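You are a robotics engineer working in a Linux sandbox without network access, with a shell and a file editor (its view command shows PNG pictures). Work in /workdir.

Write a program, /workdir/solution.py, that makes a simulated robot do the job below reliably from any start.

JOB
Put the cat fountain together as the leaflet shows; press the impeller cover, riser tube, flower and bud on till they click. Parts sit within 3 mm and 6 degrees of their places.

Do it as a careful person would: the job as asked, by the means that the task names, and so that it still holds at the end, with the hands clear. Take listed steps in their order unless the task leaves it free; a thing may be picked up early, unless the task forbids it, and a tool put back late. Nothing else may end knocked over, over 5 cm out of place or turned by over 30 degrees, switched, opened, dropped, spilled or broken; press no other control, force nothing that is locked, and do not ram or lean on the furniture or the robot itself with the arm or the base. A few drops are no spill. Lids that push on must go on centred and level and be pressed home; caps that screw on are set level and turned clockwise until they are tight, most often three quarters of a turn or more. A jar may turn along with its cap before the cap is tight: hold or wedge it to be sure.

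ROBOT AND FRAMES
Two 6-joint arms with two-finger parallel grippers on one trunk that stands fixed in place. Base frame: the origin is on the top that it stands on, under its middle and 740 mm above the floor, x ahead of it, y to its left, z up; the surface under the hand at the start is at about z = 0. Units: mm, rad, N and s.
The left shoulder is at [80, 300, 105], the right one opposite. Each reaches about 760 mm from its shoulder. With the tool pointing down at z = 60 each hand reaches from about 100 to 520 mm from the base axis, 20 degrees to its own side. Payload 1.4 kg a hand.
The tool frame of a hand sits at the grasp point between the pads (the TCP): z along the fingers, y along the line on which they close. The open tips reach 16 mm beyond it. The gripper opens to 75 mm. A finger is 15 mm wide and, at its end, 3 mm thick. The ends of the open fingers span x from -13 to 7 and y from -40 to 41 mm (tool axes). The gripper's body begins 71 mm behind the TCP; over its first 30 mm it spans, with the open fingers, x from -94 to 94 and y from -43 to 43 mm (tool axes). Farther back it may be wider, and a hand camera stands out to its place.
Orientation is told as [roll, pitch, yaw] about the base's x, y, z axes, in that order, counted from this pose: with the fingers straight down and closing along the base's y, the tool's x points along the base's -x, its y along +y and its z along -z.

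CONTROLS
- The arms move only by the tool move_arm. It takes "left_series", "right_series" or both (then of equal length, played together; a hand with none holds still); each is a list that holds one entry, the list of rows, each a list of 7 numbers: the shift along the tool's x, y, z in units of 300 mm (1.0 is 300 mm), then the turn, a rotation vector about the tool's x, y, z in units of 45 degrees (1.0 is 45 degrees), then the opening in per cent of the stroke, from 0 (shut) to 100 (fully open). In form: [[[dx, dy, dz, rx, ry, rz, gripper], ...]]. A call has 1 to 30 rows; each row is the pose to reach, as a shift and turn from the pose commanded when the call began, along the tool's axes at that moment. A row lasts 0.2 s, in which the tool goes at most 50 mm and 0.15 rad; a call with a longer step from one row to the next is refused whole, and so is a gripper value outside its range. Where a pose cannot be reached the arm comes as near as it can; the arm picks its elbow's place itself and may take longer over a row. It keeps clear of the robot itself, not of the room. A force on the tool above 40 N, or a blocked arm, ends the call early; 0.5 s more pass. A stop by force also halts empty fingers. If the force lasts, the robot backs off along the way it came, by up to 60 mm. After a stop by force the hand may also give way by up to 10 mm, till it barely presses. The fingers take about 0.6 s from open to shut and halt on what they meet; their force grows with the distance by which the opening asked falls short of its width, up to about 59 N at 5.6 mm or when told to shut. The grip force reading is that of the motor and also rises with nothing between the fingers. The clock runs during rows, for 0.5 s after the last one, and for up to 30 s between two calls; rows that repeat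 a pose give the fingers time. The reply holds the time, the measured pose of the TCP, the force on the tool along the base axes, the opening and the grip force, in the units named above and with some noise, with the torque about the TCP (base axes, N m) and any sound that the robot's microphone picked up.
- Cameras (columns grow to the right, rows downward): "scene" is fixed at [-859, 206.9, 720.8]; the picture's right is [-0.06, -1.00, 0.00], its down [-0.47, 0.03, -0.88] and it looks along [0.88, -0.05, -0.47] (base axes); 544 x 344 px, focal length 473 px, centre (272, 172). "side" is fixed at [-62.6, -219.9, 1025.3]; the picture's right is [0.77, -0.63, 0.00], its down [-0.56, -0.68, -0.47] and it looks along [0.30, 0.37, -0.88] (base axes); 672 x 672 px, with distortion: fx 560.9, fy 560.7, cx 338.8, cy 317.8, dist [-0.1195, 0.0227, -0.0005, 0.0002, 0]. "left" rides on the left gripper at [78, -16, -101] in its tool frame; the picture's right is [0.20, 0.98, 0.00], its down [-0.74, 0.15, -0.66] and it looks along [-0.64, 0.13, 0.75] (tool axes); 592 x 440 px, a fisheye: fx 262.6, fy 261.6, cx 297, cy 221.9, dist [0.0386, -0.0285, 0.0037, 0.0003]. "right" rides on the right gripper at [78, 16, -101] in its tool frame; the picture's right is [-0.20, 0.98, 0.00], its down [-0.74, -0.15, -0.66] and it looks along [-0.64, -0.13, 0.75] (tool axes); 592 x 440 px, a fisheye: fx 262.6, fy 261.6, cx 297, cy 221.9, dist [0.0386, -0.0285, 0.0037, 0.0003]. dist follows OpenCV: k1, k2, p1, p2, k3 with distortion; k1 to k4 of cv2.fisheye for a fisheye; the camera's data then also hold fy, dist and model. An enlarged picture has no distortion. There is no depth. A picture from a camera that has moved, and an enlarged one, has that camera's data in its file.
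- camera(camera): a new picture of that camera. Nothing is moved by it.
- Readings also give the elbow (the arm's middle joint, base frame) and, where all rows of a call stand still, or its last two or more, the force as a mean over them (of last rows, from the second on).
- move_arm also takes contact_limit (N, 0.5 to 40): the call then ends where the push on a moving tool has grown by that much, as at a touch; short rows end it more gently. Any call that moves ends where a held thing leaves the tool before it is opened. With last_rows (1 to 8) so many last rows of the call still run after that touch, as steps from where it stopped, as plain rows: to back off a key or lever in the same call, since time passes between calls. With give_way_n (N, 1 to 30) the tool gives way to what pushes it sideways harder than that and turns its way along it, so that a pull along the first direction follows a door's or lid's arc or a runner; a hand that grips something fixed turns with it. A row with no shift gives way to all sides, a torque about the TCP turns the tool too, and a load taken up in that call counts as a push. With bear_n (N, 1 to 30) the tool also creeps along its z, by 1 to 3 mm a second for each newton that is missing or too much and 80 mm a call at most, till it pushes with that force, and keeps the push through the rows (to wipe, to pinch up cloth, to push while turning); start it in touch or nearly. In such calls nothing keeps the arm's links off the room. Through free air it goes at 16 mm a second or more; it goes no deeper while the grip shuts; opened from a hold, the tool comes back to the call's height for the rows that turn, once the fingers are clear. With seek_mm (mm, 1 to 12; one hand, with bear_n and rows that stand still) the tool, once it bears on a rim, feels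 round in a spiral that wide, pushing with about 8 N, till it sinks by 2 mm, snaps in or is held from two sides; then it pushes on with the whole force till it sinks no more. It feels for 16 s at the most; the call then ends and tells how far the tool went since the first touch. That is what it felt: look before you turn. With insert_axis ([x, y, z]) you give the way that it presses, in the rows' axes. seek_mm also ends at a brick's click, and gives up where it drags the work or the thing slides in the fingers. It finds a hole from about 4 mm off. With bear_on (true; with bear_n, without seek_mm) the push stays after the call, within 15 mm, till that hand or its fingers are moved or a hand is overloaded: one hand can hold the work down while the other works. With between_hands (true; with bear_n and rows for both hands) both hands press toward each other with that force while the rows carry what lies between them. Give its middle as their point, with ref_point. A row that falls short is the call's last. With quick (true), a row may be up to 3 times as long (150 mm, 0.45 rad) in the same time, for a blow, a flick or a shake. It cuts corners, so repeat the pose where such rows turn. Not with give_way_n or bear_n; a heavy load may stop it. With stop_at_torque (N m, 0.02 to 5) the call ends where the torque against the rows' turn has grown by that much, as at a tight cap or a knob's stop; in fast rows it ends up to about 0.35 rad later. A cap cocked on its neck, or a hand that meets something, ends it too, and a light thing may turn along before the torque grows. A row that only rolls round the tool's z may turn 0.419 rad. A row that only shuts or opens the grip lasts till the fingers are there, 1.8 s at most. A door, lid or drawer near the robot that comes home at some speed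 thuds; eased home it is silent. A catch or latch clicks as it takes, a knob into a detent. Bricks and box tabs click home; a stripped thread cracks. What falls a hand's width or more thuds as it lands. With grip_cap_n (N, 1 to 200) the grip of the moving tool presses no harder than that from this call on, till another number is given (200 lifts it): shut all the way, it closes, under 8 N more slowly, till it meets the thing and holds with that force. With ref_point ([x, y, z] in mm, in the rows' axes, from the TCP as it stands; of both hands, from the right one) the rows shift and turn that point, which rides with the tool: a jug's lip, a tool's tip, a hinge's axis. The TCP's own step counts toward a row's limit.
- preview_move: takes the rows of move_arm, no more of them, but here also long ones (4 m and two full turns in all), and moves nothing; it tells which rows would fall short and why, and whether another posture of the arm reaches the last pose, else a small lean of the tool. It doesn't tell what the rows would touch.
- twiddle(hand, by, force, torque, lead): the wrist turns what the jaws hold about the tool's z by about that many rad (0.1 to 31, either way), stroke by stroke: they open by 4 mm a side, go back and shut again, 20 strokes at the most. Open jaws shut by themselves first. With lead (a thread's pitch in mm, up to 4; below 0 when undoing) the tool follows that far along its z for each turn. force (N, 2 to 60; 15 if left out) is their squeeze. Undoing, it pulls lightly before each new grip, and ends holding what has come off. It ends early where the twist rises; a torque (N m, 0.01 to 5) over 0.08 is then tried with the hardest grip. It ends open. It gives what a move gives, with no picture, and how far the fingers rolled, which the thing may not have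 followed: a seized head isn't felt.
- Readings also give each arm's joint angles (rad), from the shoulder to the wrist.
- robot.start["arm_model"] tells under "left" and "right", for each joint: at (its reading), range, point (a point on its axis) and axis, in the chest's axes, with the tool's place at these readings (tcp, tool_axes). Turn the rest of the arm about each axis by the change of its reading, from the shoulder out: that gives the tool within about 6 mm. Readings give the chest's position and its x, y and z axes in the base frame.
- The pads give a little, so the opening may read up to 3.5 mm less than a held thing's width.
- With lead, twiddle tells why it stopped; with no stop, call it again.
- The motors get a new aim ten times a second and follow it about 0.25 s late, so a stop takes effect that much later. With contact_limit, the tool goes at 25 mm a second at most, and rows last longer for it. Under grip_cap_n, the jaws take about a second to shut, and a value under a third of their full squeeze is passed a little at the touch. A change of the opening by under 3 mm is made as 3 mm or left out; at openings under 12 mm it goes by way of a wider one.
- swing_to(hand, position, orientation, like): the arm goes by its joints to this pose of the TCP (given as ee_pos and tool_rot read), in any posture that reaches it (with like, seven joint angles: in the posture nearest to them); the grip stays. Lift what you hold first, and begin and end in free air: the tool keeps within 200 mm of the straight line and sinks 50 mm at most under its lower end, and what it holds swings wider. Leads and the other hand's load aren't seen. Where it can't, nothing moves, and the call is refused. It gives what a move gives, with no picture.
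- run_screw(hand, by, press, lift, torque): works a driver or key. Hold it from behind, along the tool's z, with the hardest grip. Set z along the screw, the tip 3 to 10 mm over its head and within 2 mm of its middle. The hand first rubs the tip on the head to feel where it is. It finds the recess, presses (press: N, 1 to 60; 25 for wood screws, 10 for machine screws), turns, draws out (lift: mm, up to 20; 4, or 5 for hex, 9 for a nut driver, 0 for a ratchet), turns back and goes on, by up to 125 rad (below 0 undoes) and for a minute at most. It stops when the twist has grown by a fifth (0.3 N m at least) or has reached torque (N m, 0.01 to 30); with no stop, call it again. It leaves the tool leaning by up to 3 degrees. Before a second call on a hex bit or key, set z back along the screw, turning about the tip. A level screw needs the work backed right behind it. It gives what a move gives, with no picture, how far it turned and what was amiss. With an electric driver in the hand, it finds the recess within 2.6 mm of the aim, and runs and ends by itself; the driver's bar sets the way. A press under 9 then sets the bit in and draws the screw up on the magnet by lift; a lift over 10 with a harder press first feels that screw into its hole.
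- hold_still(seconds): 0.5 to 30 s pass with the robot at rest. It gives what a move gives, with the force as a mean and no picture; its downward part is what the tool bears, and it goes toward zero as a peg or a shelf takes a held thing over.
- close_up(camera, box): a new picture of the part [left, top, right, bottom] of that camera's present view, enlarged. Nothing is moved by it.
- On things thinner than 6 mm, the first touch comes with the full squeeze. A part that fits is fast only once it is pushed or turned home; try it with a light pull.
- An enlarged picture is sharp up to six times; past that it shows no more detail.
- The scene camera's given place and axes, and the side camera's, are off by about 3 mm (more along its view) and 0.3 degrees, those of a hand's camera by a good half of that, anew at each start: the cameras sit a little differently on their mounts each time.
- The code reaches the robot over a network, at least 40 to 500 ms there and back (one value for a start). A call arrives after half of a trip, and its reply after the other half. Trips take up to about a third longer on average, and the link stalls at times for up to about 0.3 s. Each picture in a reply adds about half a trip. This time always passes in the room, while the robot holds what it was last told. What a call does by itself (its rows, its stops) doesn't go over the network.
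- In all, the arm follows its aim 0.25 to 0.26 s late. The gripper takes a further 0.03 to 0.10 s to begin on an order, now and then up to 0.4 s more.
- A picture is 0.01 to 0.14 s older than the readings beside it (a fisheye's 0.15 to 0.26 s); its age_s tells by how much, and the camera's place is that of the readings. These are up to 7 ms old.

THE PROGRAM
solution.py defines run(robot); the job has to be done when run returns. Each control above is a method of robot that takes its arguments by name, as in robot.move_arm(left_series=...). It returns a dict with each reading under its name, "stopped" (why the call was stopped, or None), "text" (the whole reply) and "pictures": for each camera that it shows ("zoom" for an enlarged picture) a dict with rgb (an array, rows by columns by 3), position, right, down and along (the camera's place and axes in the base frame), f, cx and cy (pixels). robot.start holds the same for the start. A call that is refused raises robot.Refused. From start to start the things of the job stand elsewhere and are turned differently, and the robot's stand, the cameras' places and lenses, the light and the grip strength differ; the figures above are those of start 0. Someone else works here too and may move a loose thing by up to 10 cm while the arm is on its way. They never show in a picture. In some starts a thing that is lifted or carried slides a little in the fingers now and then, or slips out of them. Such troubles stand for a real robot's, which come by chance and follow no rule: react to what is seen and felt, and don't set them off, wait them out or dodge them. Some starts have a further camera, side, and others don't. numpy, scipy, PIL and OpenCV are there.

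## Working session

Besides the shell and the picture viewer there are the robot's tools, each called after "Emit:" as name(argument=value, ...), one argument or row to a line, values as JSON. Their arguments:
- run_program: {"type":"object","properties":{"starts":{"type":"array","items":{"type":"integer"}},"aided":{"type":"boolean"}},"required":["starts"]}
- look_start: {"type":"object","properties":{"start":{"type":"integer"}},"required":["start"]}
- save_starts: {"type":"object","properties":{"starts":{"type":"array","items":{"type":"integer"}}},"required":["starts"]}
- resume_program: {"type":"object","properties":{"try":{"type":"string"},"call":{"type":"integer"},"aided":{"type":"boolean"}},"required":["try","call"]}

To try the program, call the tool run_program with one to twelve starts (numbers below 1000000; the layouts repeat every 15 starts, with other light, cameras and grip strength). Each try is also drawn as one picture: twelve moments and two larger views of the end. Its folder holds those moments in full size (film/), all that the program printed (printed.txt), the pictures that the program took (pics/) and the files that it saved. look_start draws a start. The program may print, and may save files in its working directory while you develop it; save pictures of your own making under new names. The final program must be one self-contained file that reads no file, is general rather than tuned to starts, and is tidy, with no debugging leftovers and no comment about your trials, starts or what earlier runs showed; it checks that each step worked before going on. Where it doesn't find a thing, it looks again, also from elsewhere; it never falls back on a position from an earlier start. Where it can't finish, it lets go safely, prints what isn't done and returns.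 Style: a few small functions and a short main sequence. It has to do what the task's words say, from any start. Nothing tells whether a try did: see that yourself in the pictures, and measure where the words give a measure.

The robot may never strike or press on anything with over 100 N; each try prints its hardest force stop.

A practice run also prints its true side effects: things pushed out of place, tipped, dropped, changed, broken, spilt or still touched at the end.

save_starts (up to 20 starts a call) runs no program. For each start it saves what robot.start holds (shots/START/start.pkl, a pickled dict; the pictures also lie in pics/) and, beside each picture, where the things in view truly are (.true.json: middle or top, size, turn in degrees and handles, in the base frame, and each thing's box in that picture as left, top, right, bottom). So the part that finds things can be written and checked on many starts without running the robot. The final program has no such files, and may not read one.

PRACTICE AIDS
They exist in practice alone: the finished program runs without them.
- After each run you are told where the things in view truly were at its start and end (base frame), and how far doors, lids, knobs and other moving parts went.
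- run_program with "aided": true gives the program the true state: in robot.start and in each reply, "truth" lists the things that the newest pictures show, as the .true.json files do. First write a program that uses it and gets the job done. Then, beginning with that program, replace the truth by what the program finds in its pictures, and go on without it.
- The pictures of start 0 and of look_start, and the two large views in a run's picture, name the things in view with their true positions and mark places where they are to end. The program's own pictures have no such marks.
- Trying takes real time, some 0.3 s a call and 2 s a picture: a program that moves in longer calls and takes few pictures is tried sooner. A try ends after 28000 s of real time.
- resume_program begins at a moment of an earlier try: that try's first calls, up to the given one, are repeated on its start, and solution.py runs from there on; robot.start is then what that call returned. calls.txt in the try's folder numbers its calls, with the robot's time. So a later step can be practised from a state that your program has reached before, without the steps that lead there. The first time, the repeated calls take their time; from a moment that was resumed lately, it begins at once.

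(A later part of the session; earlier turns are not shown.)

```bash
cd /workdir && ls && wc -l src/*.py && cat src/a_base.py src/b_arm.py
```

```text
__pycache__
build.sh
ck.txt
dev.py
dims.py
ed.py
fountain.py
harness.py
hs.py
kk.py
lay.py
lg.sh
m.py
old
pics
poses.pkl
rf.py
rp.py
runs
shots
sm.sh
so.py
sol_dev.py
solution.py
src
src_028
start0
sv.py
t.py
t1.py
t2.py
t3.py
t4.py
t5.py
t6.py
t7.py
tj.py
tp.py
tr.py
tt.py
v
   60 src/a_base.py
  323 src/b_arm.py
  156 src/c_parts.py
  121 src/d_see.py
  226 src/e_plan.py
  100 src/f_find.py
  352 src/g_act.py
 1338 total
"""Puts the cat fountain together, guided by the two hand cameras.

Poses are 4 x 4 matrices in mm. A part's frame lies in the middle of its underside. A hand's frame lies at its TCP,
with z up along the wrist, y along the closing line and the camera on the side of -x.
"""
import collections
import contextlib
import copy
import itertools

import cv2
import numpy as np
from numpy.linalg import inv, norm
from scipy.spatial.distance import cdist
from scipy.spatial.transform import Rotation


class Trouble(Exception):
    """A step did not work."""


# ---------------------------------------------------------------- geometry

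UP = np.array([0, 0, 1.0])


def pose(shift=(0, 0, 0), turn=(0, 0, 0)):
    T = np.eye(4)
    T[:3, :3], T[:3, 3] = cv2.Rodrigues(np.array(turn, float))[0], shift
    return T


def place(x=0, y=0, z=0, yaw=0):
    return pose((x, y, z), (0, 0, yaw))


def twist(T):
    return np.r_[T[:3, 3], Rotation.from_matrix(T[:3, :3]).as_rotvec()]


def apply(T, points):
    return points @ T[:3, :3].T + T[:3, 3]


def unit(v):
    return v / (norm(v, axis=-1, keepdims=True) + 1e-12)


def yaw_of(T):
    return np.arctan2(T[1, 0] - T[0, 1], T[0, 0] + T[1, 1])


def lean_of(T):
    return np.degrees(np.arccos(np.clip(T[2, 2], -1, 1)))


def grid(*axes):
    return np.stack(np.meshgrid(*axes, indexing='ij'), -1).reshape(-1, len(axes)).astype(float)


# ---------------------------------------------------------------- the arms

AXES = np.eye(3)[[2, 1, 1, 1, 0, 2]]
LINKS = np.array([[20, 0, 105], [0, 0, 264], [245, 0, 60], [0, 0, -74], [0, 0, 0], [-44, 0, -166.25]])
LIMITS = np.array([[-2.58, -1.536, -1.536, -3.107, -1.536, -2.06], [2.58, 2.06, 1.483, -0.035, 1.536, 2.06]])
MASSES = np.array([0, 1.2, 0.85, 0.46, 0.35, 0.35])                # kg, in the middle of each link
SAG = np.radians([0, 0.05, 0.07, 0.3, 1.35, 0]) * 9.81e-3          # rad for each kg mm about a joint
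PLAY = np.radians([0.15, 0, 0, 0, 0, 0])                           # between motor and link
STIFFNESS = np.array([80, 80, 80, 10, 10, 10]) * 1e3               # N mm for each rad
FRICTION = np.array([6, 12, 16, 14, 13, 11]) * 1e-3                # rad by which a moving joint trails its aim
KICK = np.array([13, 35, 32, 22, 21, 18]) * 1e-3                   # rad by which one row's aim must lead to stir a joint
ERRORS = np.array([(0, 0.7), (0, 0.7), (0.5, 0.9), (-0.1, 0.2), (-0.9, 0.3), (0, 0.1),   # mean and spread (mm, degrees) of:
                   (0, 0.4), (0.3, 0.4), (-0.5, 0.4), (0.5, 2.5), (0, 1.5), (0, 2.5),    # first place of the TCP, lean of the
                   *[(0, 1.8)] * 3, *[(0, 0.17)] * 3])                                   # foot, joints, mount of the camera
FINGER = [(-16, 6, 3), (-8, 13, 4), (0, 20, 5), (12, 32, 9), (24, 44, 14), (36, 60, 19), (48, 95, 24), (62, 95, 25),
          (82, 95, 25)]                                            # z, far edge, thickness


def chain(q):
    """The hand's pose and the joints' places and axes, in the frame of the arm's foot."""
    T, points, axes = np.eye(4), [np.zeros(3)], []
    for axis, link, angle in zip(AXES, LINKS, q):
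        T = T @ pose(turn=axis * angle)
        T[:3, 3] = apply(T, link)
        points.append(T[:3, 3])
        axes.append(T[:3, :3] @ axis)
    return T, np.array(points), np.array(axes)


def angles(T):
    """The inverse of chain; not a number where the pose lies too far off."""
    wrist = apply(T, -LINKS[5])
    swing = np.arctan2(wrist[1], wrist[0])
    R = place(yaw=-swing) @ T
    pitch = np.arctan2(R[0, 2], R[2, 2])
    x, z = np.hypot(*wrist[:2]) - 20 + 74 * np.sin(pitch), wrist[2] - 105 + 74 * np.cos(pitch)
    cosine = (264 ** 2 + x * x + z * z - LINKS[2] @ LINKS[2]) / (528 * np.hypot(x, z))
    upper = np.arctan2(x, z) - (np.arccos(cosine) if cosine < 1 else np.nan)
    fore = np.arctan2(60, 245) - np.arctan2(z - 264 * np.cos(upper), x - 264 * np.sin(upper))
    return np.array([swing, upper, fore - upper, pitch - fore, -np.arcsin(R[1, 2]), np.arctan2(R[1, 0], R[1, 1])])


def sag(q):
    _, points, axes = chain(q)
    levers = np.cross((points[1:] + points[:-1]) / 2 - points[:-1, None], axes[:, None])[..., 2]
    return SAG * (np.triu(levers) @ MASSES)


def between(a, b, pace=1):
    """Postures from a to b, so close that one row gets from each to the next."""
    count = 1
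    while True:
        steps = np.diff([chain(q)[0] for q in np.linspace(a, b, count + 1)], axis=0)
        size = max(norm(steps[:, :3, 3], axis=1).max() / 46, norm(steps[:, :3, :3], axis=(1, 2)).max() / 0.198) / pace
        if size < 1:
            return list(np.linspace(a, b, count + 1)[1:])
        count = int(count * size) + 1


def finger_points(opening, side):
    return np.array([(x, side * (opening / 2 + y), z) for z, edge, thick in FINGER
                     for x in np.linspace(-6, edge, 2 + edge // 12) for y in (0, thick)])


class Arm:
    """One arm: what it reads, what it was last told, and how far its readings are from the truth."""

    def __init__(self, robot, name):
        self.robot, self.name, self.side = robot, name, 1 if name == 'left' else -1
        self.foot, self.mirror = place(60, 300 * self.side), np.array([self.side, 1, 1, 1, self.side, self.side])
        self.lead, self.kick = np.array([-FRICTION, FRICTION]), KICK
        self.grip, self.load, self.grasp, self.held = 75, None, None, None
        self.other, self.parked, self.wood = None, None, None
        self.trailing, self.clicked = np.zeros(6), False
        self.read(robot.start)
        self.aim = self.first = self.trailing = self.q
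        self.told_mount = inv(self.foot @ chain(self.q)[0]) @ camera_pose(robot.start['pictures'][name])
        self.correct(np.zeros(len(ERRORS)))

    def correct(self, sizes):
        """Takes on these errors, each given in units of its usual spread."""
        e = (ERRORS[:, 0] + ERRORS[:, 1] * sizes).reshape(6, 3)
        self.offsets, self.mount = np.radians(e[2:4].ravel()), self.told_mount @ pose(e[4], np.radians(e[5]))
        self.base = self.foot @ pose(turn=np.radians(e[1]))
        self.base[:3, 3] += e[0] + (self.foot @ chain(self.first)[0] - self.hand(self.links(self.first)))[:3, 3]

    def read(self, reply):
        turn = Rotation.from_euler('xyz', reply[self.name + '_tool_rot']).as_rotvec()
        joints = np.array(reply[self.name + '_joint angles'])[[0, 1, 3, 4, 5, 6]] - np.radians([0, 0, 90, 90, 90, 0])
        joints *= [-self.side, 1, 1, 1, self.side, self.side]
        finer = angles(inv(self.foot) @ pose(reply[self.name + '_ee_pos'], turn))
        self.q = 0.7 * finer + 0.3 * joints if np.all(abs(finer - joints) < 0.008) else joints
        self.trailing = np.clip(self.trailing, self.q - PLAY, self.q + PLAY)
        self.opening, self.reply = reply[self.name + '_opening'], reply
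        self.clicked = self.clicked or 'snap' in reply['text'] or 'click' in reply['text']
        if self.load:
            self.load.pose = self.hand() @ self.held

    def links(self, q=None):
        """The angles of the links for these motor angles, or as they stand now."""
        return self.trailing + sag(self.q) if q is None else q + sag(q)

    def hand(self, links=None):
        """The true pose of the hand."""
        return self.base @ chain((self.links() if links is None else links) + self.offsets)[0]

    def solve(self, T, margin=0.03):
        """The motor angles that truly bring the hand to T, or None."""
        q = angles(inv(self.base) @ T) - self.offsets
        return q - sag(q) if np.all(q > LIMITS[0] + margin) and np.all(q < LIMITS[1] - margin) else None

    def hand_balls(self, opening):
        """Balls (x, y, z, radius) that fill the hand, in its own frame."""
        groups = [(finger_points(opening, 1), 0), (finger_points(opening, -1), 0), (grid((4, 32, 60, 86), (-33, 0, 33), [72]), 11),
                  (grid([44], [0], (105, 135, 166)), 32), (grid((-45, -5), [-8 * self.side], [125]), 20),
                  (apply(self.mount, grid((-16, 0, 16), (-16, 16), (-29, 3))), 0)]
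        return np.vstack([np.c_[points, radius + 3 * (points[:, 2] > 5)] for points, radius in groups])

    def arm_balls(self, q):
        """Balls that fill the arm from the upper arm to the wrist."""
        _, points, axes = chain(q + self.offsets)
        middles = [*np.linspace(points[1], points[2], 7)[3:], *np.linspace(points[2], points[3], 7)[1:], points[4] + 60 * axes[4]]
        return np.c_[apply(self.base, np.array(middles)), [42] * 10 + [48]]

    def swing(self, q):
        """A move by the joints, after which the arm's aim is known exactly."""
        T = self.foot @ chain(q)[0]
        self.read(self.robot.swing_to(hand=self.name, position=T[:3, 3].tolist(),
                                      orientation=Rotation.from_matrix(T[:3, :3]).as_euler('xyz').tolist()))
        self.aim = q

    def send(self, aims, **options):
        """Plays the aims as rows, with more rows between those that lie far apart. Returns the replies' text."""
        rows, text = [q for a, b in zip([self.aim, *aims], aims) for q in between(a, b)], ''
        for k in range(0, len(rows), 30):
            origin = inv(chain(self.aim)[0])
            scale = np.array([-300, 300, -300, -np.pi / 4, np.pi / 4, -np.pi / 4])
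            series = [[*map(float, twist(origin @ chain(q)[0]) / scale), float(self.grip / 0.75)] for q in rows[k:k + 30]]
            self.read(self.robot.move_arm(**{self.name + '_series': [series]}, **options))
            self.aim, text = rows[k:k + 30][-1], text + self.reply['text']
            dropped = self.load and ('left the tool' in text or self.opening < 0.3 * self.grasp.width)
            if dropped or self.reply['stopped']:
                self.aim = self.q if self.reply['stopped'] else self.aim
                self.load = None if dropped else self.load
                raise Trouble(self.reply['stopped'] or 'a part slipped out of the %s hand' % self.name)
        return text

    def follow(self, path, force=0, **options):
        """Goes through these motor angles, with each joint's aim ahead by what its friction takes."""
        path = np.array([self.q, *path])
        steps = np.diff(path, axis=0)
        ways = np.clip(steps / 0.0007, -1, 1)
        leads = self.lead.mean(0) + ways * (self.lead[1] - self.lead[0]) / 2
        aims = path[1:] + leads + np.outer(np.linspace(0, 1, len(path))[1:], self.bearing(force))
        text = self.send([path[0] + 0.8 * leads[0], *aims, *[aims[-1]] * (3 if abs(steps[-1]).max() > 0.04 else 1)], **options)
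        if not force:
            moved = (self.q - path[max(len(path) - 4, 0)]) * ways[-1] > 0.0015
            for j in np.flatnonzero(abs(ways[-1]) == 1):
                k, short = int(ways[-1, j] > 0), path[-1, j] - self.q[j]
                self.lead[k, j] += np.clip(short, -0.006, 0.006) * (0.25 if moved[j] else 0.3)
        return text

    def fingers(self, opening, **options):
        self.grip = opening
        self.send([self.aim] * 2, **options)

    def line(self, goal, step=20):
        """Motor angles along the straight way from here to the goal."""
        start = self.hand()
        way = twist(inv(start) @ goal)
        shares = np.linspace(0, 1, 2 + int(max(norm(way[:3]), 200 * norm(way[3:])) / step))[1:]
        path = [self.solve(start @ pose(*(way * s).reshape(2, 3)), 0) for s in shares]
        if path[-1] is None:
            raise Trouble('the %s arm does not reach' % self.name)
        return [q for q in path if q is not None]

    def levers(self, point):
        """How the point moves, and how the hand turns about the vertical, with each joint."""
        _, points, axes = chain(self.links() + self.offsets)
        axes = axes @ self.base[:3, :3].T
        return np.vstack([np.cross(axes, point - apply(self.base, points[:-1])).T, axes[:, 2]])

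    def bearing(self, force):
        """By how much the aim has to lie ahead for the hand to press straight down with this force."""
        return -force * self.levers(self.hand()[:3, 3])[2] / STIFFNESS

    def rest(self):
        """Brings the aim back to where the joints are, so that their friction holds them."""
        self.send([self.q + self.lead.mean(0)])

    def holding(self, T):
        """The hand's pose with its load at T."""
        return T @ inv(self.held)

    def lacking(self, goal, tip, twisted, coarse=np.inf):
        """The joints' turns that bring the tip (a point of the hand) to where it lies at the goal.

        Foot and elbow cannot make fine steps; they take part only if they are off by more than coarse.
        """
        T, turns = self.hand(), (self.line(goal)[-1] - self.q) * [1, 0, 1, 0, 0, 0]
        miss, levers = np.r_[apply(goal, tip) - apply(T, tip), yaw_of(goal @ inv(T))], self.levers(apply(T, tip))
        turns *= abs(turns) > coarse
        joints = [1, 3, 4, 5][:3 + (abs(miss[3]) > twisted)]
        turns[joints] = np.linalg.solve(levers[:len(joints), joints], (miss - levers @ turns)[:len(joints)])
        return turns, levers

    def nudge(self, goal, tip, within, twisted=0.1, spare=0):
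        """Brings the tip to the goal by short kicks, which friction turns into fine steps.

        With spare it stays about that far above, from where the shoulder alone takes it to the goal.
        """
        self.rest()
        for count in range(24):
            wanted, levers = self.lacking(goal, tip, twisted, 0.01 * (1 + count))
            wanted[1] += spare / levers[2, 1]
            limits = np.array([0, max(spare / 2, 0.8), 0, within, within, 0]) * (1 + count / 12)
            wanted = np.clip(wanted, -0.04, 0.04) * (abs(wanted) * norm(levers[:3], axis=0) > limits)
            if not wanted.any():
                break
            ways, target = np.sign(wanted), self.q + wanted
            calm = np.where(ways, target + self.lead.mean(0), self.aim)
            self.send([calm + ways * self.kick + np.clip(wanted, -0.01, 0.01), calm])
            short = np.clip(ways * (target - self.q) / (abs(wanted) + 0.001), -1, 1)
            self.kick = np.clip(self.kick + 0.13 * KICK * short, 0.6 * KICK, 1.7 * KICK)

    def stir(self, goal, tip, size, twisted):
        """Lets the shoulder bear down past the goal; with a size, where it is, as the wrist aims ever wider about."""
        wanted, levers = self.lacking(goal, tip, twisted)
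        wanted[1] = wanted[1] * (size == 0) - (1 if size else 3) / levers[2, 1] + FRICTION[1]
        centre = self.q + self.lead.mean(0) + wanted + self.bearing(2 if size else 0.7)
        sway = [np.sin(2 * np.pi * k / np.array([1, 1, 1, 3.1, 4.4, 5.7])) * (FRICTION + size / 200 * min(k / 16, (23 - k) / 3))
                for k in range(24 if size else 0)]
        self.send([*np.linspace(self.aim, centre, 3 if size else 6)[1:], *(centre + step for step in sway), centre])

    def look(self, point=None, radius=0):
        """A picture: the whole view, or a close-up of what lies within the radius of the point."""
        if point is None:
            return View(self, self.robot.camera(camera=self.name)['pictures'][self.name])
        lens = self.robot.start['pictures'][self.name]
        middle = apply(inv(self.hand() @ self.mount), point)
        spots = pixels(lens, middle + radius * unit(grid(*[(-1, 0, 1)] * 3)))
        size = np.array(lens['rgb'].shape[1::-1])
        half = np.clip(np.ptp(spots, axis=0).max() / 2, 40, 170)
        centre = np.clip((spots.min(0) + spots.max(0)) / 2, half, size - half)
        box = [int(v) for v in (*(centre - half), *(centre + half))]
        return View(self, self.robot.close_up(camera=self.name, box=box)['pictures']['zoom'])


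# ---------------------------------------------------------------- pictures

def camera_pose(picture):
    axes = np.array([picture['right'], picture['down'], picture['along']]).T
    return pose(picture['position'], Rotation.from_matrix(axes).as_rotvec())


def bend(lens, angle):
    return np.polyval([*lens['dist'][::-1], 1], angle ** 2)


def pixels(lens, points):
    """Where points of the camera's frame show in its picture."""
    if lens.get('model') == 'fisheye':
        angle = np.arctan2(norm(points[..., :2], axis=-1), points[..., 2])[..., None]
        flat = unit(points[..., :2]) * angle * bend(lens, np.minimum(angle, 1.6))
    else:
        flat = points[..., :2] / np.maximum(points[..., 2:], 1e-3)
    return flat * [lens['f'], lens.get('fy', lens['f'])] + [lens['cx'] - 0.5, lens['cy'] - 0.5]


def rays(lens, spots):
    """The inverse of pixels, for a fisheye."""
    flat = (spots + 0.5 - [lens['cx'], lens['cy']]) / [lens['f'], lens['fy']]
    angle = radius = norm(flat, axis=1, keepdims=True)
    for _ in range(6):
        angle = radius / bend(lens, angle)
    return np.c_[unit(flat) * np.sin(angle), np.cos(angle)]


def sample(image, spots):
    """The image's values at these pixels."""
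    flat = spots.reshape(-1, 2).astype(np.float32)
    rows = np.pad(flat, ((0, 1000 - len(flat) % 1000), (0, 0))).reshape(-1, 1000, 2)
    values = cv2.remap(image, rows, None, cv2.INTER_LINEAR, borderMode=cv2.BORDER_REPLICATE)
    return values.reshape(-1, *image.shape[2:])[:len(flat)].reshape(spots.shape[:-1] + image.shape[2:])


class View:
    """A hand camera's picture with the posture that it was taken in."""

    def __init__(self, arm, picture):
        change = angles(inv(arm.foot) @ camera_pose(picture) @ inv(arm.told_mount)) - arm.q
        self.arm, self.lens, self.rgb = arm, picture, picture['rgb']
        self.links = arm.links() + (0.45 * change if np.all(abs(change) < 0.01) else 0)
        self.pose, self.lines = arm.hand(self.links) @ arm.mount, None
        self.clear = cv2.circle(np.zeros((800, 800), np.uint8), (400, 400), 370, 1, -1)
        body = grid((-8, 95), (-66, 66), (58, 130))
        for block in (body, *(finger_points(arm.opening, side) for side in (1, -1))):
            corners = apply(inv(arm.mount), block)
            cv2.fillConvexPoly(self.clear, cv2.convexHull(np.int32(400 + 200 * corners[:, :2] / corners[:, 2:])), 0)
        self.clear = cv2.erode(self.clear, np.ones((7, 7)))

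    def tones(self, blur):
        return cv2.GaussianBlur(np.sqrt(self.rgb.astype(np.float32) + 8), (0, 0), blur)

    def grain(self):
        """Thin lines where the picture has edges, holding the cosine and sine of twice their direction."""
        if self.lines is None:
            down, right = np.gradient(self.tones(1), axis=(0, 1))
            field = np.dstack([(down ** 2 - right ** 2).sum(2), -2 * (down * right).sum(2)])
            self.lines = field / (cv2.dilate(norm(field, axis=2), np.ones((5, 5))) + 0.015)[..., None]
        return self.lines

    def project(self, points):
        return pixels(self.lens, apply(inv(self.pose), points))

    def shows(self, points):
        """Which of the points lie in the picture and not behind the gripper."""
        local = apply(inv(self.pose), points)
        spots = pixels(self.lens, local)
        framed = np.all((spots > 3) & (spots < np.array(self.rgb.shape[1::-1]) - 4), axis=-1)
        return framed & (sample(self.clear, 400 + 200 * local[..., :2] / np.maximum(local[..., 2:], 1e-3)) > 0)
```

```bash
cd /workdir && cat src/c_parts.py src/e_plan.py
```

```text
# ---------------------------------------------------------------- the parts

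def slab(length, width, corner, low, high, wall=0, x=0, y=0, yaw=0, dome=0):
    """An upright prism with rounded corners, hollow if it has a wall. One without height is a marking."""
    return [(x, y, yaw, length / 2 - corner, width / 2 - corner, corner, low, high, wall or np.inf, dome)]


def disc(radius, low, high, inner=0, x=0, dome=0):
    return slab(2 * radius, 2 * radius, radius, low, high, inner and radius - inner, x, dome=dome)


def around(count, shape, centre=0, phase=0):
    """Copies of the shape, evenly spaced round a point on the x axis."""
    return [(*apply(place(centre, yaw=turn), np.array([x, y, 0]))[:2], yaw + turn, *rest)
            for x, y, yaw, *rest in shape for turn in (np.arange(count) + phase) * 2 * np.pi / count]


def sieve(z):
    return around(2, disc(1.8, z, z, x=54) + around(6, disc(1.8, z, z, x=9), 54) + around(12, disc(1.8, z, z, x=18), 54))


SHAPES = {
    'basin': slab(190, 150, 29.5, 0, 96, 4) + slab(182, 142, 25.5, 0, 8)
    + around(2, slab(6, 87, 0, 8, 66.5, x=88) + slab(37, 6, 0, 8, 66.5, y=68))
    + around(2, slab(3, 50, 0, 8, 16, x=39.4) + slab(29, 3, 0, 8, 16, x=26.4, y=23.5) + slab(29, 3, 0, 8, 16, x=26.4, y=-23.5), -21),
    'pump': slab(74, 42, 5.2, 0, 30) + disc(11.9, 30, 35.4, 7.2, x=-15) + disc(6, 30, 42.1, x=21) + disc(3.9, 44.1, 44.1, x=21),
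    'impeller': disc(6.7, 1, 17.3) + disc(9.8, 17.3, 19.4) + disc(3, 19.4, 28) + around(3, slab(19.55, 1.5, 0, 19.4, 28)),
    'cover': disc(16, 0, 18.7) + disc(15.5, 18.7, 20.6) + around(6, disc(1.4, 20.8, 20.8, x=5)) + around(12, disc(1.4, 20.8, 20.8, x=10.5)),
    'sleeve': disc(23.5, 0.5, 23.5, 16.7),
    'tube': disc(9, 0, 94, 6.3),
    'deck': slab(179, 139, 24, 0, 4) + disc(16, 4, 22, 9.6) + around(2, disc(27.7, 4, 9, 25.5, x=54)) + sieve(4.2),
    'filter': disc(24.4, 0, 15.5) + disc(21, 16.2, 16.2) + disc(5.2, 16.3, 16.3),
    'dish': slab(192, 152, 30, 9.1, 16, 2) + slab(194, 154, 31, 6, 9.1) + disc(15.7, 9.1, 25, 10) + sieve(9.2),
    'flower': disc(13, 0, 15) + disc(16, 15, 19) + around(8, disc(9.5, 15, 19, x=17.5), phase=0.5)
    + disc(6, 19, 27) + disc(4.4, 29, 29),
    'bud': disc(11.5, 0, 18, dome=8.5),
    'leaflet': slab(282, 1, 0, 0, 420, x=-48, y=132.5, yaw=1.221) + slab(282, 1, 0, 0, 420, x=48, y=132.5, yaw=-1.221),
    'stand': slab(130, 60, 0, 0, 5.5) + disc(10, 5.5, 12.5, 7.2, x=-32) + disc(5, 5.5, 24, x=32),
}
SPIN = {'impeller': 25, 'cover': 25, 'flower': 20, 'tube': 0}         # degrees by which the pattern on a round part may be off
TURNS = {'pump': 1, 'deck': 2, 'dish': 2, 'basin': 1, 'stand': 1}     # how many ways round a part fits; the others are round
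TIPPED = {'pump': (90, -90), 'impeller': (78, 180), 'cover': (90, 180), 'sleeve': (90,), 'tube': (90,), 'filter': (90,),
          'flower': (47, 155), 'bud': (90, 180)}                      # the angles at which a part lies when it has toppled


def depth(shape, points):
    """How far the points lie outside the shape."""
    px, py, pz = np.moveaxis(points, -1, 0)[..., None]
    x, y, yaw, a, b, r, low, high, wall, dome = shape[shape[:, 7] > shape[:, 6]].T
    u = abs((px - x) * np.cos(yaw) + (py - y) * np.sin(yaw)) - a
    v = abs((py - y) * np.cos(yaw) - (px - x) * np.sin(yaw)) - b
    side = np.hypot(np.maximum(u, 0), np.maximum(v, 0)) + np.minimum(np.maximum(u, v), 0) - r
    u, v = np.maximum(side, -side - wall), np.maximum(low - pz, pz - high + dome)
    return (np.hypot(np.maximum(u, 0), np.maximum(v, 0)) + np.minimum(np.maximum(u, v), 0)).min(-1)


def rim(a, b, r, count):
    """Points round a rounded rectangle, each with the way out."""
    for k in range(count):
        out, then = (np.array([np.cos(t), np.sin(t), 0]) for t in (k + np.array([0.5, 1.5])) * 2 * np.pi / count)
        corner, run = np.sign(out) * [a, b, 0], (np.sign(then) - np.sign(out)) * [a, b, 0]
        if r or count > 40:
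            yield corner + r * out, out
        for share in np.linspace(0, 1, int(1.6 * norm(run) ** 0.5) + 2)[1:-1] if count <= 40 else ():
            yield corner + r * unit(out + then) + share * run, unit(out + then)


def outline(shape):
    """Points on a shape's sharp edges, with their direction, and on its sides, with the way that these face."""
    found, none = [], np.zeros(3)
    for x, y, yaw, a, b, r, low, high, wall, dome in shape:
        own = []
        for radius, sign in [(r, 1), (r - wall, -1)][:1 + (wall < np.inf)]:
            for p, out in rim(a, b, radius, 4 * int(np.clip(radius, 1, 10))):
                for z, inward in {high: -1, low: 1}.items() if not dome else [(low, 1)]:
                    own.append((p + z * UP, np.cross(UP, out), none, sign * out + inward * UP))
        for p, out in rim(a, b, r, 48):
            own += [(p + z * UP, none, out, out) for z in np.linspace(low, high - dome, int(1.6 * (high - low) ** 0.5))[1:-1]]
            own += [(p * np.cos(t) + (high - dome + dome * np.sin(t)) * UP, none,
                     unit(dome * np.cos(t) * out + r * np.sin(t) * UP), out) for t in np.arange(0.04, 1.5, 0.07) if dome]
        found += list(apply(place(yaw=yaw), np.array(own)) + [(x, y, 0), none, none, none])
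    points, along, facing, beside = np.array(found).transpose(1, 0, 2)
    bare = depth(shape, points + 0.3 * beside) > 0
    return points[bare], along[bare], facing[bare]


class Part:
    """A thing in the room: its shape and where it is."""

    def __init__(self, kind, T, shape=None):
        self.kind, self.pose, self.shape = kind, T, np.array(shape or SHAPES[kind], float)
        self.outline = outline(self.shape)
        self.height = self.shape[:, 7].max()
        self.radius = norm(self.outline[0] - self.height / 2 * UP, axis=1).max()

    def at(self, T):
        twin = copy.copy(self)
        twin.pose = T
        return twin

    def middle(self):
        return apply(self.pose, self.height / 2 * UP)

    def points(self):
        return apply(self.pose, self.outline[0])

    def top(self):
        return self.points()[:, 2].max()

    def resting(self, angle):
        """Its pose on the table when it is tipped by that many degrees, with its middle over the origin."""
        T = pose(turn=(np.radians(angle), 0, 0)) @ place(z=-self.height / 2)
        return place(z=-self.at(T).points()[:, 2].min()) @ T if angle else place()

    def doubt(self, far, lean=0.4):
        """How it may be off, if it has slid that far on what it rests on: a spread and its frame."""
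        x, y, z = self.pose[2, :3]
        spin = SPIN.get(self.kind, 0.5 * max(far, 3))
        if abs(z) > 0.8:
            return (far, far, min(far, 1.7), lean, lean, spin), self.pose
        spread = (5, 2, 15, 0.3, 2, 0.3) if self.kind == 'leaflet' else (far, 1.7, far, 2, 1.5 * far, spin)
        return spread, self.pose @ place(z=self.height / 2, yaw=np.arctan2(-x, y))

    def joined(self, others):
        """One part made of this one and the upright others."""
        shape = list(self.shape)
        for other in others:
            T = inv(self.pose) @ other.pose
            shape += [(*apply(T, np.array([x, y, 0]))[:2], yaw + yaw_of(T), a, b, r, low + T[2, 3], high + T[2, 3], wall, dome)
                      for x, y, yaw, a, b, r, low, high, wall, dome in other.shape]
        return Part(self.kind, self.pose, shape)


def distance(parts, points, most=60):
    """How far each point lies from the nearest of the parts."""
    least = np.full(points.shape[:-1], float(most))
    for part in parts:
        near = norm(points - part.middle(), axis=-1) < part.radius + most
        if near.any():
            least[near] = np.minimum(least[near], depth(part.shape, apply(inv(part.pose), points[near])))
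    return least


def in_sight(parts, points, eye):
    """Which of the points no part hides from the eye."""
    gone, free = np.full(len(points), 0.7), np.ones(len(points), bool)
    way, length = unit(eye - points), norm(eye - points, axis=1)
    for _ in range(40):
        on = np.flatnonzero(free & (gone < length))
        if not len(on):
            break
        gap = distance(parts, points[on] + way[on] * gone[on, None])
        free[on], gone[on] = gap > -0.08, gone[on] + np.maximum(gap, 1 + 0.04 * gone[on])
    return free


# ---------------------------------------------------------------- planning

# Where a part is gripped: the spot (x, y, height of the fingertips), the width there, the force, the headings that fit.
# A rough hold serves only to fetch the part from afar.
Hold = collections.namedtuple('Hold', 'spot width force headings rough', defaults=((0,), False))
HOLDS = {
    'pump': [Hold((0, 0, 13), 42, 40, (0, 180)), Hold((9, 0, 13), 42, 40, (180,)), Hold((21, 0, 31.5), 12, 55, range(0, 360, 30), True)],
    'impeller': [Hold((0, 0, 17), 19.5, 25)],
    'cover': [Hold((0, 0, 5), 32, 50)],
    'sleeve': [Hold((0, 0, 7), 47, 5)],
    'tube': [Hold((0, 0, 34), 18, 55)],
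    'deck': [Hold((0, 0, 9.5), 32, 55, range(0, 180, 15))],
    'filter': [Hold((0, 0, 6), 49, 25)],
    'dish': [Hold((0, 0, 11.5), 32, 55, range(0, 180, 15))],
    'flower': [Hold((0, 0, 20), 12, 55)],
    'bud': [Hold((0, 0, 2.5), 23, 50)],
}
Grasp = collections.namedtuple('Grasp', 'arm pose width force rough cost')


def grasps(arm, part):
    """The ways to hold the part, with the hand's pose in the part's frame. A toppled one is taken by the very tips."""
    toppled = lean_of(part.pose) > 25
    tilts = (-53, -46, -39, -32, -20, 0, 20, 32, 39, 46, 53, *range(70, 291, 20)) if toppled else \
        (0, 6, 12, 18, 24, 32, 40, 46, 50, 53, -10, -20, -30, -40)
    for spot, width, force, headings, rough in HOLDS[part.kind]:
        for heading, tilt in itertools.product(headings, tilts):
            t = np.radians(tilt)
            rise, back = (3, 13) if toppled else (8 * np.cos(t) + 6 * abs(np.sin(t)), 8)
            G = place(*spot, np.radians(heading)) @ pose((0, 0, rise), (0, -t, 0)) @ place(z=back)
            yield Grasp(arm, G, width, force, rough or abs(tilt) > 32, 0 if toppled else (tilt / 15) ** 2 + 4 * rough)


def gap(width):
    return min(width + 18, 75)


def crowding(arm, q, T, balls, things):
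    """How near the arm comes to the things and the table with its hand at T; infinite if it touches."""
    hand, links = np.c_[apply(T, balls[:, :3]), balls[:, 3]], arm.arm_balls(q)
    own, other = np.vstack([hand, links]), arm.other.parked
    room = np.minimum(distance(things, own[:, :3], 70), own[:, 2])
    room = np.minimum(room, (cdist(own[:, :3], other[:, :3]) - other[:, 3] - 15).min(1))
    room[:len(hand)] = np.minimum(room[:len(hand)], cdist(hand[:, :3], links[:3, :3]).min(1) - 45)
    room -= own[:, 3]
    return np.inf if room.min() < 0 else 12 * np.exp(-(room + 14 * (norm(own[:, :3] - T[:3, 3], axis=1) < 45)).min() / 7)


def strain(q):
    """How near a posture lies to the ends of the wrist's travel and of the arm's reach."""
    return (q[5] / 1.8) ** 4 + q[4] ** 2 + 4 * np.exp((q[3] - LIMITS[1, 3]) / 0.08) + 30 * np.exp(-(q[2] + 1.33) / 0.15)


def best_turn(grasp, part, T, lift, things):
    """The best of the hand's poses that hold the part at T, as (cost, pose); it has to be free to rise by lift."""
    arm, best, balls, count = grasp.arm, (np.inf, None), grasp.arm.hand_balls(gap(grasp.width)), TURNS.get(part.kind, 24)
    things = [thing for thing in things if thing is not part] + [part.at(T)]
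    for k in range(count):
        hand = T @ place(yaw=2 * np.pi * k / count) @ grasp.pose
        poses, cost = [place(z=z) @ hand for z in (lift, 0)], 0
        for P in poses:
            q = arm.solve(P, 0.045)
            cost += np.inf if q is None else strain(q)
            cost += crowding(arm, q, P, balls, things) if cost < best[0] else np.inf
            if cost >= best[0]:
                break
        else:
            best = cost, hand
    return best


def options(candidates, part, T, lift, things):
    """Those of the numbered grasps that work at T, each with its cost and the hand's pose."""
    found = {k: best_turn(grasp, part, T, lift, things) for k, grasp in candidates.items()}
    return {k: way for k, way in found.items() if way[1] is not None}


def hover(arm, T, height):
    """The pose that far above T, or as far above as the arm gets."""
    return next((place(z=z) @ T for z in np.arange(height, 0, -2) if arm.solve(place(z=z) @ T, 0.01) is not None), T)


def column(arm, T, balls, level):
    """Postures that raise the hand from T till all of it is above the level, leaning outward where it has to."""
    path = []
    for _ in range(60):
        if (apply(T, balls[:, :3])[:, 2] - balls[:, 3]).min() > level:
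            break
        q = arm.solve(place(z=15) @ T)
        if q is None:
            T = pose(T[:3, 3], 0.04 * unit(np.cross((T - arm.foot)[:3, 3], UP))) @ pose(-T[:3, 3]) @ T
        else:
            T, path = place(z=15) @ T, path + [q]
    return path


def route(arm, goal, things):
    """Postures that lead up and over everything, and those that then lead down to the goal."""
    balls, rng = arm.hand_balls(max(arm.grip, arm.opening)), np.random.default_rng(0)
    if arm.load:
        points = apply(arm.held, arm.load.outline[0][::1 + len(arm.load.outline[0]) // 150])
        balls, things = np.vstack([balls, np.c_[points, 0 * points[:, 0]]]), [thing for thing in things if thing is not arm.load]

    def crowd(q):
        return crowding(arm, q, arm.hand(arm.links(q)), balls, things)

    def climb(T):
        path = column(arm, T, balls, max(thing.top() for thing in things if thing.height < 100) + 25)
        return [q for k, q in itertools.takewhile(lambda step: step[0] < 2 or crowd(step[1]) < np.inf, enumerate(path))]

    if arm.solve(goal, 0) is None:
        raise Trouble('the %s arm does not reach' % arm.name)
    up, down = [arm.q] + climb(arm.hand()), climb(goal)[::-1] + [arm.solve(goal, 0)]
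    a, b = up[-1], down[0]
    ends = [(q, min(crowd(q), 12)) for q in (a, b)]
    for attempt in range(400):
        pull, scatter = rng.random() * min(attempt / 8, 1) * np.array([0, 1, 1, 1, 1, 0]), min(attempt / 200, 0.5)
        stops = [a, *(q + pull * (PARK - q) + scatter * rng.normal(size=6) for q in (0.85 * a + 0.15 * b, 0.15 * a + 0.85 * b)), b]
        stops[1:3] = np.clip(stops[1:3], LIMITS[0] + 0.03, LIMITS[1] - 0.03)
        path = [q for u, v in zip(stops, stops[1:]) for q in between(u, v, 0.6)]
        if all(crowd(q) <= max(0.5 + attempt / 100, *(1.2 * c for end, c in ends if norm(q - end) < 0.25), 0) for q in path[:-1]):
            return up[1:] + path, down[1:]
    raise Trouble('the %s arm finds no free way' % arm.name)


def free_spots(part, things, table, near):
    """Upright poses on the table with room for the part, the roomy ones near the given point first."""
    size = part.radius if lean_of(part.pose) > 25 else norm(part.outline[0][:, :2], axis=1).max()
    room = distance([thing for thing in things if thing is not part], table + 5 * UP, size + 50) - size
    order = np.argsort(norm(table - near, axis=1) - 6 * room)
    taken = []
    for point in table[order][room[order] > 15]:
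        if all(norm(point - other) > 45 for other in taken):
            taken.append(point)
            yield from (place(*point, yaw_of(part.pose) + turn) for turn in (0, 1, -1, 2, -2)[:5 if part.kind in TURNS else 1])


def cheapest(every, here, there, weight):
    """The cost and the number of the best grasp that works both here and there."""
    return min([(here[k][0] + there[k][0] + weight * every[k].cost, k) for k in here if k in there], default=(np.inf, None))


def plan_carry(arms, part, seat, lift, things, table):
    """The next carry on an upright part's way to its seat: the grasp, the hand's pose, and a stop on the table if one is needed."""
    every = dict(enumerate(grasp for arm in arms for grasp in grasps(arm, part)))
    first = options(every, part, part.pose, 30, things)
    last = options({k: grasp for k, grasp in every.items() if not grasp.rough}, part, seat, lift, things)
    if not first or not last:
        raise Trouble('no hand reaches the %s' % (part.kind if last else 'place of the ' + part.kind))
    ranks = [sorted((way[0] + weight * every[k].cost, k) for k, way in ways.items())[:10] for ways, weight in ((first, 1), (last, 3))]
    (cost, choice), stop = cheapest(every, first, last, 3), None
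    for count, spot in enumerate(free_spots(part, things, table, 0.7 * seat[:3, 3] + 0.3 * part.pose[:3, 3])):
        if cost < DETOUR + ranks[0][0][0] + ranks[1][0][0] + 1 + count / 3:
            break
        there = options({k: every[k] for _, k in ranks[0] + ranks[1]}, part, spot, 30, things)
        (to, k), (on, _) = cheapest(every, first, there, 1), cheapest(every, there, last, 3)
        if DETOUR + to + on < cost:
            cost, choice, stop = DETOUR + to + on, k, spot
    if choice is None:
        raise Trouble('there is no way to bring the %s to its place' % part.kind)
    return every[choice], first[choice][1], stop


def plan_righting(arms, part, things, table):
    """A carry that stands a toppled part up, or nearly so, or else lays it down where it can be stood up."""
    every = dict(enumerate(grasp for arm in arms for grasp in grasps(arm, part)))
    first = options(every, part, part.pose, 30, things)
    steep = {k: grasp for k, grasp in every.items() if lean_of(grasp.pose) < 54}
    spots = list(itertools.islice(free_spots(part, things, table, part.middle() * [0, 0.5, 0] + [380, 0, 0]), 12))
    found = []
    for angle, turn, extra in [(0, 0, 0), *((20, turn, 10) for turn in range(6) if part.height < 25),
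                               *((TIPPED.get(part.kind, [0])[0], turn, 25) for turn in range(6))]:
        for spot in spots if min(found, default=[np.inf])[0] > extra + 10 else ():
            stop = spot @ place(yaw=turn) @ part.resting(angle)
            cost, k = cheapest(every, first, options({k: every[k] for k in first}, part, stop, 30, things), 0)
            if k is not None and (angle < 25 or options(steep, part, stop, 30, things)):
                found.append((cost + extra, len(found), k, stop))
    if not found:
        raise Trouble('there is no way to stand the %s up' % part.kind)
    _, _, k, stop = min(found)
    return every[k], first[k][1], stop


def plan_drag(arms, part, things):
    """How a hand rolled onto its side draws a part nearer that is too far off to be grasped; None if it need not or cannot.

    It pinches the flower's nearest petal, and presses on anything else. Returns the arm, the hand's pose at the part,
    the fingers' opening, the shift from which the hand comes in, and the shift by which it draws.
    """
    arm = min(arms, key=lambda arm: norm(arm.foot[:3, 3] - part.middle()))
    x, y, _ = part.middle() - arm.foot[:3, 3]
    ahead = place(*part.middle()[:2], 0, np.arctan2(y, x))
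    tips, opening, entry = ((-16, 0, 15), 20, (-22, 0, 3)) if part.kind == 'flower' else ((3, 0, part.top() - 8), 0, (0, 0, 16))
    balls, others, best = arm.hand_balls(opening), [thing for thing in things if thing is not part], (np.inf, None)
    for tilt, roll, heading, bearing, end in grid(np.radians((56, 60, 63, 66)), (-1.57, 1.57), (0, -0.3, 0.3), (0, -0.5, 0.5), (-60, -15)):
        frame = ahead @ place(yaw=heading)
        hand = frame @ pose(tips, (0, -tilt, 0)) @ place(z=16, yaw=roll)
        pull = (ahead @ place(yaw=bearing))[:3, 0] * (REACH + end - np.hypot(x, y)) / np.cos(bearing)
        cost = 2 * abs(heading) + 2 * abs(bearing) + end / 10 if np.hypot(x, y) > REACH else np.inf
        for shift in (pose(share * pull) for share in np.linspace(0, 1, 5) if cost < best[0]):
            q, room = arm.solve(shift @ hand), distance(others, apply(shift, part.points())).min()
            cost += np.inf if q is None or room < 8 else (strain(q) + crowding(arm, q, shift @ hand, balls, others) + 100 / room) / 3
        if cost < best[0]:
            best = cost, (arm, hand, opening, frame[:3, :3] @ entry, pull)
    return best[1]


REACH = 675                                            # mm from its foot up to which an arm grasps what is on the table
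DETOUR = 8
PARK = np.array([0.6, -0.4, 0.15, -0.15, 0, 0])
SURVEY = [(0, -0.1, -0.2, -0.15, 0, 0), (0.6, -0.47, 0.28, -0.31, 0.1, -1.1), (0.16, -0.33, -0.27, -0.12, 0.17, -1.9),
          (-0.76, -0.2, 0.25, -0.2, 0.67, -1.9), (-0.6, -0.2, 0, -0.15, -0.3, -0.3), (-0.34, -0.26, 0.07, -0.23, 0.26, 1.2),
          (0.6, -0.3, 0.2, -0.2, -0.6, 1.85), (-0.55, 0.5, -1.08, -0.12, 0.21, 1.9), (-0.83, -0.06, 0, -0.3, -0.27, 1.85),
          (-0.89, -0.03, 0.06, -0.28, 0.37, 1.6)]
# gates: the heights over its seat at which a part has to get past a rim.
Step = collections.namedtuple('Step', 'kind host seat gates clicks', defaults=(False,))
STEPS = [Step('pump', 'basin', (-21, 0, 8), [8]), Step('impeller', 'pump', (-15, 0, 19), [16.5]),
         Step('cover', 'pump', (-15, 0, 30), [17, 5.5], True), Step('sleeve', 'cover', (0, 0, 0), [21]),
         Step('tube', 'pump', (21, 0, 30), [14], True), Step('deck', 'tube', (0, 0, 28), [62, 30]),
         Step('filter', 'deck', (-54, 0, 4), [5]), Step('filter', 'deck', (54, 0, 4), [5]),
         Step('dish', 'tube', (0, 0, 52), [36, 6]), Step('flower', 'tube', (0, 0, 82), [12.5], True),
         Step('bud', 'flower', (0, 0, 22), [7.5], True)]
TRUNK = disc(50, 0, 70) + disc(34, 70, 600)
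FOOT = slab(76, 204, 0, 0, 22) + disc(55, 22, 150)
```

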